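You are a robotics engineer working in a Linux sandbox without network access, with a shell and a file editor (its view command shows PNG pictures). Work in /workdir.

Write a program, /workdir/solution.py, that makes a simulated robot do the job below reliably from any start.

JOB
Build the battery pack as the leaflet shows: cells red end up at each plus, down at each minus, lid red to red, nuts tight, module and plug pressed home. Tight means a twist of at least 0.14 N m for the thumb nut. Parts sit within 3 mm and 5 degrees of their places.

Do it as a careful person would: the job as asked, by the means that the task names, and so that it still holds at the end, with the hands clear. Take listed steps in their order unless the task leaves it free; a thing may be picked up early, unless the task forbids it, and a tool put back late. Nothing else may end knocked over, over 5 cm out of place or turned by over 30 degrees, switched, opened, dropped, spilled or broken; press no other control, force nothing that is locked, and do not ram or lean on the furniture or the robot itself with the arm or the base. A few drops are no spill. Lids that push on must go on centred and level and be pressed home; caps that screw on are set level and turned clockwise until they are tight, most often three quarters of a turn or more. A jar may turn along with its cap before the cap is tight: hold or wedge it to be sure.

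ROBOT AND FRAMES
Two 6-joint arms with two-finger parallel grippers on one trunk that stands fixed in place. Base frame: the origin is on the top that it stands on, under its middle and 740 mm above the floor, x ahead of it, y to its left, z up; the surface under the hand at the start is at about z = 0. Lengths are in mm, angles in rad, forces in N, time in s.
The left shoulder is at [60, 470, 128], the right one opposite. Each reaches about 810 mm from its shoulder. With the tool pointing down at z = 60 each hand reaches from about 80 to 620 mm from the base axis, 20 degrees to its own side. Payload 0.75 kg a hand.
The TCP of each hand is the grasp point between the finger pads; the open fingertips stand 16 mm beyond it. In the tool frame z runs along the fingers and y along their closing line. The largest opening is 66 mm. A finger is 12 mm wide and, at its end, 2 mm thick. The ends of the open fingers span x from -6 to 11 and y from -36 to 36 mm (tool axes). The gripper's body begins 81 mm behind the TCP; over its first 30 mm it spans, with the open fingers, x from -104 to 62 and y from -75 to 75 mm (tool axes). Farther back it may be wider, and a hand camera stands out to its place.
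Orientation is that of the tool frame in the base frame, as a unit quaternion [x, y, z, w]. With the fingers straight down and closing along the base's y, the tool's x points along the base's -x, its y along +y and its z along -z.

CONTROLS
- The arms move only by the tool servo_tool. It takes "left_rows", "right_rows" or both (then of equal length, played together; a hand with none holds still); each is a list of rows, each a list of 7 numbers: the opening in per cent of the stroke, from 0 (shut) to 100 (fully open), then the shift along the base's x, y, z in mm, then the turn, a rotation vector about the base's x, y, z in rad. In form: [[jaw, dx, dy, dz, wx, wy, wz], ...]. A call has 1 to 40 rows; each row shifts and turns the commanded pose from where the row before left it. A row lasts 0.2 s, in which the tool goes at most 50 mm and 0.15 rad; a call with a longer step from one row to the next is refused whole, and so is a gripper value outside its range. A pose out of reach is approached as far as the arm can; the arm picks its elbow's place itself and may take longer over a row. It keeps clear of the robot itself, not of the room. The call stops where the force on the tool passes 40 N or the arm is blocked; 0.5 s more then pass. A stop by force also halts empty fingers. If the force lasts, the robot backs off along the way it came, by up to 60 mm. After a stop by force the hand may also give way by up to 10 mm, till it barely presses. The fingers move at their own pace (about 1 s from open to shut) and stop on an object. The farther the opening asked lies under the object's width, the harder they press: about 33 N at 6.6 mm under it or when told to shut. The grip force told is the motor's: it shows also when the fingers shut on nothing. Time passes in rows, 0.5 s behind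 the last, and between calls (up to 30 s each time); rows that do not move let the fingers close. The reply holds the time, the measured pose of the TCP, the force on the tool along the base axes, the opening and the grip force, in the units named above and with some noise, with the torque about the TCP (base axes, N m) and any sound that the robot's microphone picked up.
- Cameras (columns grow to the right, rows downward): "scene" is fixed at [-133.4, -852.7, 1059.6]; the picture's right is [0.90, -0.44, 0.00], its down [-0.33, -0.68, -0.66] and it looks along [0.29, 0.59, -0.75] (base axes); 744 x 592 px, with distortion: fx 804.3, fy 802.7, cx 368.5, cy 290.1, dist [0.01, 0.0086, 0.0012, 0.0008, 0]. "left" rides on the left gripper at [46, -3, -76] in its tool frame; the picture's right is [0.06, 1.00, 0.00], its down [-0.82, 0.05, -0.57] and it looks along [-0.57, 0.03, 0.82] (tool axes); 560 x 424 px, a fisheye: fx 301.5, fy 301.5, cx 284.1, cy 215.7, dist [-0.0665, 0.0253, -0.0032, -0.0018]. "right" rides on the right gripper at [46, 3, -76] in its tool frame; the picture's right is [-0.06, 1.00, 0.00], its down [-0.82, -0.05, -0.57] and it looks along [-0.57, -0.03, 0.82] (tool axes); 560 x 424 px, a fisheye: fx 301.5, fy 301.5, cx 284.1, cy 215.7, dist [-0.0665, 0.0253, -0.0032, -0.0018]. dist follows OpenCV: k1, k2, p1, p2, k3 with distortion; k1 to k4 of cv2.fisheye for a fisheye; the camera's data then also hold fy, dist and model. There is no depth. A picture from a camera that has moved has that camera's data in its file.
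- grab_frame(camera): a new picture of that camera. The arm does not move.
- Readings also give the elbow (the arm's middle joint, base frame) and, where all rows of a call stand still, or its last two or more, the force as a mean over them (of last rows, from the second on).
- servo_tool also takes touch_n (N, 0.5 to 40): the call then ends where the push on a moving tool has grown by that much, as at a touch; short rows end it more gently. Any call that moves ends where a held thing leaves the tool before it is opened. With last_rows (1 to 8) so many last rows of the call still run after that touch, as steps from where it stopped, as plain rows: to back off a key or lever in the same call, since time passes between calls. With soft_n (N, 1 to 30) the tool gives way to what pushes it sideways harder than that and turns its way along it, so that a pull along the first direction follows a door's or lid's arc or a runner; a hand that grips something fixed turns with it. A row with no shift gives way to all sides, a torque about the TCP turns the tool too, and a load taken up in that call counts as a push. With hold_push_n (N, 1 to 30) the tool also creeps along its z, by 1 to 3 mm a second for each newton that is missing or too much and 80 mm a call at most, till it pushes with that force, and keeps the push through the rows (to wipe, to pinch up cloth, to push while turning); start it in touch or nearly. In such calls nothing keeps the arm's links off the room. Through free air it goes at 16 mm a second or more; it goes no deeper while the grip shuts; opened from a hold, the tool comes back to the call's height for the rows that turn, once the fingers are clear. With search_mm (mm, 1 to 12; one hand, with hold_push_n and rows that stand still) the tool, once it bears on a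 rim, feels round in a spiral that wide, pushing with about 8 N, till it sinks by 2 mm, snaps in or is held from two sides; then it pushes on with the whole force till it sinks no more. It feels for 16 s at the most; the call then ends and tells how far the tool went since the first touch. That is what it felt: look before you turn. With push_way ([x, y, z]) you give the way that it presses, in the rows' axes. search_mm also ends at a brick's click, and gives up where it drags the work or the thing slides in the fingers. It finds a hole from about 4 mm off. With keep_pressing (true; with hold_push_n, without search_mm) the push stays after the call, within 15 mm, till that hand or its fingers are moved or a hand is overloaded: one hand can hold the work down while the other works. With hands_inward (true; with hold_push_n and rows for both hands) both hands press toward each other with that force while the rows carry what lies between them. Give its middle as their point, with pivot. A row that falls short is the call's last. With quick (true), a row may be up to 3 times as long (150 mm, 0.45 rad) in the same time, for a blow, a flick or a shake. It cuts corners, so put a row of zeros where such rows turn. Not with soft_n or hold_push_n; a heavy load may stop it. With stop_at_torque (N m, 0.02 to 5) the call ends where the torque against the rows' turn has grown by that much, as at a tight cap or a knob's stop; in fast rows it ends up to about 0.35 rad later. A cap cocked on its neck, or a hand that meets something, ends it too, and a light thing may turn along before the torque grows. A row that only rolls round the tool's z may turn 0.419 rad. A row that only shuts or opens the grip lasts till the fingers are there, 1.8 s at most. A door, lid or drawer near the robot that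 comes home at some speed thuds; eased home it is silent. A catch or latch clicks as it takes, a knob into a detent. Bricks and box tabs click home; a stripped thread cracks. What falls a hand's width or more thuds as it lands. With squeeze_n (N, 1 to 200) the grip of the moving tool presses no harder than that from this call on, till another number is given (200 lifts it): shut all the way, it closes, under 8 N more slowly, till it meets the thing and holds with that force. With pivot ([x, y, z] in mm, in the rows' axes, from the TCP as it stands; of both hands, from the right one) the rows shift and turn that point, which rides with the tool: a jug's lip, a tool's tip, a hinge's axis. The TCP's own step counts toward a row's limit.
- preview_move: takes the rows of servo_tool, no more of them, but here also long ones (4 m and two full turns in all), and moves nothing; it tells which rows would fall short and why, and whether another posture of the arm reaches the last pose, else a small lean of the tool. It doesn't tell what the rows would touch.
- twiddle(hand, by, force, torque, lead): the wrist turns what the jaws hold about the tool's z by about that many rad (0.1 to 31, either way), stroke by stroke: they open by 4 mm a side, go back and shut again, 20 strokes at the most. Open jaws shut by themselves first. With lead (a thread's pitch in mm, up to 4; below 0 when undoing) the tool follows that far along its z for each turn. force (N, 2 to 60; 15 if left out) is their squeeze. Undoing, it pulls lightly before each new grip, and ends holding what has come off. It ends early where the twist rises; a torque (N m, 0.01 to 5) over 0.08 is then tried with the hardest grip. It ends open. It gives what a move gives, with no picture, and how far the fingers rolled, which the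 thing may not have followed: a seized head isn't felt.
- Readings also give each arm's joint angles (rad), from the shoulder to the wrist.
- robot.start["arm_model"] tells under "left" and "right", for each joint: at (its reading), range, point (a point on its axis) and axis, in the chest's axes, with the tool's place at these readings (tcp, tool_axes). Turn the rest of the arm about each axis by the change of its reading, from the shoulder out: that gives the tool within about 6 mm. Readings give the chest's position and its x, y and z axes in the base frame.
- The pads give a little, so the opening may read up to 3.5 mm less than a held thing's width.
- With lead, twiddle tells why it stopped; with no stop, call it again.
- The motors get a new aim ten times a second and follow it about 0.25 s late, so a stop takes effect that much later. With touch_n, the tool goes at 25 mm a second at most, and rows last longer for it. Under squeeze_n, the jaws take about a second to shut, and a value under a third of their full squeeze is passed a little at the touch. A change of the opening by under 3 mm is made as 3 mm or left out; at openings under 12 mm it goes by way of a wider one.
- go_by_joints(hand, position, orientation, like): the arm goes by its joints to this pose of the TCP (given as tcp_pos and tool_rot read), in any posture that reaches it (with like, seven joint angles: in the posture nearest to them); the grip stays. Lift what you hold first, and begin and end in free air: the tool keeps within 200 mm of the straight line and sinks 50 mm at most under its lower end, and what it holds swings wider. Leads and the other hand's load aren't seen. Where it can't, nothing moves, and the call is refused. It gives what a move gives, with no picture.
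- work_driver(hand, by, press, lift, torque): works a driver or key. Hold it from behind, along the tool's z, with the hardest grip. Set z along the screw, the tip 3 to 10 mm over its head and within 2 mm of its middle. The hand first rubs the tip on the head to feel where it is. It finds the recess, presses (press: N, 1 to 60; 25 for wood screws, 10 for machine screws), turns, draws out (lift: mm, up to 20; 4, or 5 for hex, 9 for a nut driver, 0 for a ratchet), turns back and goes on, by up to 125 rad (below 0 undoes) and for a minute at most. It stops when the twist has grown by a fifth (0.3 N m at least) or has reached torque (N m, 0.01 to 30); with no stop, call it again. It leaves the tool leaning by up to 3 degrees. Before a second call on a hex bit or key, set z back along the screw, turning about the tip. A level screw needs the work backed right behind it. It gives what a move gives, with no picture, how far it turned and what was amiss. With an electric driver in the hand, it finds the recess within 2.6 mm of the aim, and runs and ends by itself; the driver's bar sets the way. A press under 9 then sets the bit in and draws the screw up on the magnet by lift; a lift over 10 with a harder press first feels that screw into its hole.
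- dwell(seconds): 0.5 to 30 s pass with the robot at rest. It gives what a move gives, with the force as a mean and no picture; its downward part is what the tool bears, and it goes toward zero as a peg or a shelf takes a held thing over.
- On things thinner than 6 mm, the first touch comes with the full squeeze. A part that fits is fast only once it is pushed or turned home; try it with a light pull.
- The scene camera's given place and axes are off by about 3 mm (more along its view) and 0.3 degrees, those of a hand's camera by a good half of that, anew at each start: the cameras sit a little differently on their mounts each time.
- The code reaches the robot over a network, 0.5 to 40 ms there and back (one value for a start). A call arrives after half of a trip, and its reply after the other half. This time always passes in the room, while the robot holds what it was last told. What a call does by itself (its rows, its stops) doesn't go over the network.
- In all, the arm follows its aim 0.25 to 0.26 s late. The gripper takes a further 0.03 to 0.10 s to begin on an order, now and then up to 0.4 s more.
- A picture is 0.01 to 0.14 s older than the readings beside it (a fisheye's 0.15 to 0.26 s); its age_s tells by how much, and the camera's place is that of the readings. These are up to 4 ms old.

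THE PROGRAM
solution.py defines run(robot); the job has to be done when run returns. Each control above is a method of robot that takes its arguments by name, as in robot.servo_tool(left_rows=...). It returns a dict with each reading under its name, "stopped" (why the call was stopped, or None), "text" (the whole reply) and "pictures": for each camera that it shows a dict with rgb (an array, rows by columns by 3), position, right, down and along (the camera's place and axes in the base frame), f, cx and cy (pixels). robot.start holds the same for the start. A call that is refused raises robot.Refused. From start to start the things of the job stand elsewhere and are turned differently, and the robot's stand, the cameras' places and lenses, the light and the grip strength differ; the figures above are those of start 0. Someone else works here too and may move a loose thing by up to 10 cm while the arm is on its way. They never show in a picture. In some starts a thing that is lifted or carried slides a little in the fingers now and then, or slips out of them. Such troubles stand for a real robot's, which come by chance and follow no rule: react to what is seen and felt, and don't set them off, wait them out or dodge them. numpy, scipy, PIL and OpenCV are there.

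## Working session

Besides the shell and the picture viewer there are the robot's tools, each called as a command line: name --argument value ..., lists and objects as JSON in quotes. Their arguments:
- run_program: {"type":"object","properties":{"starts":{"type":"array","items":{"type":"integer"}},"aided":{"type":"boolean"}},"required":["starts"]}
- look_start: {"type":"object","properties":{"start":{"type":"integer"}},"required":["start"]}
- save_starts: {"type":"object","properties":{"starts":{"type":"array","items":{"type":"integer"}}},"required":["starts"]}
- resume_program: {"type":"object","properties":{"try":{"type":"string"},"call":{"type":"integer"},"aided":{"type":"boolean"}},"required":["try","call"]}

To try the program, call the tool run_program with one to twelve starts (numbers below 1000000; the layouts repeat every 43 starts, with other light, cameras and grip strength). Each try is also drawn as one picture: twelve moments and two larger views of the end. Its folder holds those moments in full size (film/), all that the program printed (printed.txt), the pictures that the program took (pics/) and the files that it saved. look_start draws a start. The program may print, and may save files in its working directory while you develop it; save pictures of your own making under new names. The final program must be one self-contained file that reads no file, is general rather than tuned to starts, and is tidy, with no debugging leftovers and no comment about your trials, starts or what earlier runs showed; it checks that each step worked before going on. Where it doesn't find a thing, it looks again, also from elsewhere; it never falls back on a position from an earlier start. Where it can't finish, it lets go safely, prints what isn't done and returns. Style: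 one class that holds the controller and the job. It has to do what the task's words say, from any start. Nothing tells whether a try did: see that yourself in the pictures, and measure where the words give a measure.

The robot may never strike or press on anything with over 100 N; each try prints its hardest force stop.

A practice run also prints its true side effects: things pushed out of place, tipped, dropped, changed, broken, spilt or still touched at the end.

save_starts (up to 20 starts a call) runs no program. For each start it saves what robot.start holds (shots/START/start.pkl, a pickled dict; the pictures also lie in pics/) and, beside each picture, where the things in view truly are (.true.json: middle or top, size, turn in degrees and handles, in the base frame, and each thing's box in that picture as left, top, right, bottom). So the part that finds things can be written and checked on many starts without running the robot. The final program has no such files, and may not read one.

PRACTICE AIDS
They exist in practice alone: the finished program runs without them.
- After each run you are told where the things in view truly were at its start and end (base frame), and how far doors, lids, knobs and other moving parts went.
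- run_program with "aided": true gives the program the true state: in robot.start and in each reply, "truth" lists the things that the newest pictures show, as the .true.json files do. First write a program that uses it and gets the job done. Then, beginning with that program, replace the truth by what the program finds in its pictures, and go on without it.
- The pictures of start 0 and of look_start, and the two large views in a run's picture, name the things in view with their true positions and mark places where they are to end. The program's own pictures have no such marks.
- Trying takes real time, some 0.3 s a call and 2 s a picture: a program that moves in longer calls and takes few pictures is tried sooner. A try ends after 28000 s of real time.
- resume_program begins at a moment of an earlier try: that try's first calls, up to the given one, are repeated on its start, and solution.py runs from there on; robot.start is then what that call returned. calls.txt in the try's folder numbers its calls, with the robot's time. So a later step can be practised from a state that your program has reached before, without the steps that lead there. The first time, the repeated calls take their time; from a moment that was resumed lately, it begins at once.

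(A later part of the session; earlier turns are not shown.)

```bash
cd /workdir/dev; for f in x5 x6 x7; do echo "## $f"; sed -n '/def experiment/,$p' $f.py | cut -c1-260; done; grep -v fit ../runs/023_start4/log.txt | cut -c1-170 | head -50
```

```text
## x5
def experiment(b):
    b.from_truth();L,R=b.hands
    for h in b.hands: b.get_in_step(h)
    for h in b.hands: b.park(h)
    for i,off in zip((0,2,4,1,3),(0,1,2,0,3)):
        cells=[c for c in b.known('cell') if c.parent is b.stand and (b.where(c)[2,2]>0)==(i%2==0)]
        if not cells: continue
        c=cells[0];S=pose((SOCKETS[i],0,37.6))@spin(X,np.pi*(i%2))
        h,g,e0,e1=choose(b,c,b.where(b.cradle)@S);pick(b,h,c,g,e0)
        P=lambda z,o=0:raised(b.where(b.cradle)@pose((0,o,0))@S@e1,z);T=lambda z,o=0:P(z,o)@inverse(c.local)
        b.travel(h,T(78));b.look(h);err(b,h,P(78),'hi');b.glide(h,T(70));b.glide(h,T(26));b.look(h);err(b,h,P(26),'low')
        b.glide(h,T(22,off),20);err(b,h,P(22),'low2');b.glide(h,T(10,off),20,False);err(b,h,P(10),'in')
        b.glide(h,T(-4),20,False);err(b,h,P(0),'home');b.look(h);err(b,h,P(0),'home');b.glide(h,b.where(h),20,False)
        b.set_jaw(h,28);h.held=None;b.assign(c,b.cradle,P(0),(.5,0,1,.02));b.glide(h,raised(b.where(h),45));b.look(h);b.say('seat',untwist(inverse(S@e1)@c.local))
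        b.keep('cell')
## x6
def experiment(b):
    L,R=b.hands;cells=b.known('cell');sp,lid,n1,n2,mod,plug=b.parts[8:]
    for c in cells:
        if c.parent is b.cradle: c.local[2,3]=43
    c=[c for c in cells if c.parent is None][0];orient(b,L,c)
    for c,i in((c,4),([c for c in cells if c.parent is b.stand][0],5)):
        leg=bring(b,c,make_seat(b.cradle,pose((SOCKETS[i],0,43))@spin(X,np.pi*(i%2)),12.7,75),[5,-3]);release(b,leg,c);b.keep('cell')
    leg=bring(b,sp,make_seat(b.cradle,pose((0,0,62.7)),28.3,55),[22,16,8,-3]);release(b,leg,sp);b.keep('spacer')
    leg=bring(b,lid,make_seat(b.cradle,pose((0,0,75.5)),15.5,45),[9,-3]);release(b,leg,lid);b.keep('lid')

def orient(b,h,c):
    p=c.local[:3,3].copy();a=np.arctan2(*(p-h.shoulder)[1::-1])
    b.travel(h,pose([p[0],p[1],120])@spin(Z,a)@pose(axes=np.diag([-1.,1,-1])));v=b.picture(h);o=[]
    for y in np.arange(36)*np.pi/18:
        c.local=pose([p[0],p[1],9])@spin(Z,y)@spin(Y,np.pi/2);o.append(b.fits(v,c))
    b.say(np.round(o,2));b.assign(c,None,pose([p[0],p[1],9])@spin(Z,np.argmax(o)*np.pi/18)@spin(Y,np.pi/2),(2,.1,0,0));b.refine(v)
## x7
def experiment(b):
    L,R=b.hands;sp,lid,n1,n2,mod,plug=b.parts[8:]
    for n,x in zip((n1,n2),STUDS[::-1]):
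        leg=bring(b,n,make_seat(b.cradle,pose((x,0,86)),5,35),[3,0]);h=leg.hand;b.keep('nut on')
        for k in range(3):
            r=b.call('twiddle',hand=h.name,by=12,force=15,torque=.2,lead=.8);b.say(r['text'].replace('\n',' | ')[-330:] if k==0 and n is n1 else '',b.where(h)[:3,3],r[h.name+'_torque'])
            if r['stopped']: break
        b.lose_command(h);h.jaw=100*h.opening/STROKE;W=b.where(b.cradle)@leg.seat.local;h.held=None;b.assign(n,b.cradle,W,(.7,0,3,.02));b.glide(h,raised(b.where(h),45),free=False);b.get_in_step(h);b.look(h);b.say('seat',n.local[:3,3]);b.keep('nut')
    for c,x in((mod,MODULE_X),(plug,PLUG_X)):
        leg=bring(b,c,make_seat(lid,pose((x,0,11)),8,38),[4,-3,-10,-20]);release(b,leg,c);b.keep(c.kind)
316 first lag -10 T 0.08 F [-0.9, -1.8, 6.0] w 19.0 [-2.37  0.01 -0.71] [([252.0, -47.0, 93.0], -132.0), ([249.0, 32.0, 45.0], -88.0)] 
320 aim lag -6 T 0.0 F [1.0, 2.7, 0.4] w 31.9 [-0.66 -0.83 -1.36] [([252.0, -47.0, 93.0], -132.0), ([249.0, 32.0, 45.0], -88.0)] 
321 == checkpoint near
322 38.10 lag -7 T 0.08 F [0.3, -1.0, 9.5] w 19.3 [-2.13 -1.11 -1.37] [([252.0, -47.0, 93.0], -144.0), ([249.0, 32.0, 45.0], -88.0)] 
323 38.30 lag -2 T 0.17 F [-1.4, -1.4, 7.7] w 19.3 [-2.07 -1.09 -1.35] [([252.0, -47.0, 93.0], -155.0), ([249.0, 32.0, 45.0], -88.0)] 
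324 38.50 lag -2 T 0.14 F [-1.4, -3.1, 8.3] w 19.3 [-1.94 -1.12 -1.41] [([252.0, -47.0, 93.0], -166.0), ([249.0, 32.0, 45.0], -88.0)] 
325 38.70 lag 1 T 0.15 F [0.4, -0.9, 8.1] w 19.6 [-1.84 -1.19 -2.11] [([252.0, -47.0, 93.0], -166.0), ([249.0, 32.0, 45.0], -88.0)] 
326 38.90 lag -7 T 0.01 F [0.4, -1.5, 8.1] w 19.0 [-2.26 -1.07 -2.84] [([252.0, -47.0, 93.0], -166.0), ([249.0, 32.0, 45.0], -88.0)] 
327 39.10 lag 2 T 0.21 F [0.2, -1.8, 6.9] w 19.0 [-1.58 -1.51 -3.1 ] [([251.0, -47.0, 93.0], -172.0), ([249.0, 32.0, 45.0], -88.0)] 
328 39.30 lag -7 T 0.05 F [0.4, -2.5, 8.0] w 19.3 [-0.59 -3.16 -3.46] [([251.0, -47.0, 93.0], -173.0), ([249.0, 32.0, 45.0], -88.0)] 
329 39.50 lag -3 T 0.2 F [-0.4, -3.6, 10.7] w 18.8 [-0.29 -5.13 -3.56] [([251.0, -47.0, 93.0], -173.0), ([249.0, 32.0, 45.0], -88.0)] 
330 39.70 lag -3 T 0.11 F [-1.0, -7.3, 11.8] w 17.9 [-0.49 -7.41 -3.77] [([252.0, -47.0, 93.0], -173.0), ([249.0, 32.0, 45.0], -88.0)] 
331 39.90 lag -1 T 0.22 F [-2.5, -9.5, 12.7] w 16.8 [-2.05 -9.09 -4.49] [([252.0, -47.0, 93.0], -173.0), ([249.0, 32.0, 45.0], -88.0)] 
332 40.10 lag -4 T 0.1 F [-4.7, -14.2, 9.8] w 16.8 [-2.75 -9.65 -4.99] [([252.0, -47.0, 93.0], -175.0), ([250.0, 32.0, 46.0], -88.0)] 
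333 40.30 lag -1 T 0.17 F [-5.4, -13.0, 9.5] w 14.8 [ -4.24 -10.8   -5.42] [([254.0, -46.0, 93.0], -176.0), ([250.0, 33.0, 46.0], -88.0)] 
334 40.50 lag -4 T 0.16 F [-5.0, -10.2, 7.3] w 14.6 [-6.14 -9.88 -5.32] [([254.0, -46.0, 93.0], 174.0), ([250.0, 33.0, 46.0], -88.0)] 
335 40.70 lag -6 T 0.1 F [-5.1, -11.9, 7.7] w 14.0 [-7.92 -9.18 -5.26] [([254.0, -46.0, 93.0], 168.0), ([251.0, 33.0, 46.0], -88.0)] 
336 40.90 lag -9 T -0.02 F [-7.0, -11.0, 8.5] w 10.9 [-9.68 -8.24 -4.79] [([255.0, -46.0, 94.0], 166.0), ([251.0, 33.0, 46.0], -88.0)] 
337 41.10 lag -11 T 0.08 F [-6.3, -10.8, 8.9] w 10.4 [-11.82  -6.24  -5.16] [([255.0, -46.0, 93.0], 160.0), ([251.0, 33.0, 46.0], -88.0)] 
338 41.30 lag -15 T 0.1 F [-5.5, -6.3, 9.7] w 10.4 [-13.42  -3.25  -5.36] [([254.0, -46.0, 93.0], 149.0), ([251.0, 33.0, 46.0], -88.0)] 
339 ! servo_tool ["right joints allow a turn about the tool's z of: [1.92, -4.014]", 'stopped in row 5 (right hand): the held thing left the tool; the commanded pose is n
339 Traceback (most recent call last):
  File "solution.py", line 1116, in run
    experiment(b)
    ~~~~~~~~~~^^^
  File "solution.py", line 1164, in experiment
    a=.2;roll(a,.1,8);tot+=a;show('%.2f'%tot)
         ~~~~^^^^^^^^
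  File "solution.py", line 1158, in roll
    b.send(h,np.array([q+np.r_[0,0,0,0,0,a*min(i,k)/k] for i in range(0,k+3)]),**o)
    ~~~~~~^^^^^^^^^^^^^^^^^^^^^^^^^^^^^^^^^^^^^^^^^^^^^^^^^^^^^^^^^^^^^^^^^^^^^^^^^
  File "solution.py", line 838, in send
    raise Setback(f"the {hand.name} arm was stopped: {reply['stopped']}")
<run_path>.Setback: the right arm was stopped: stopped in row 5 (right hand): the held thing left the tool; the commanded pose is now the measured one
```

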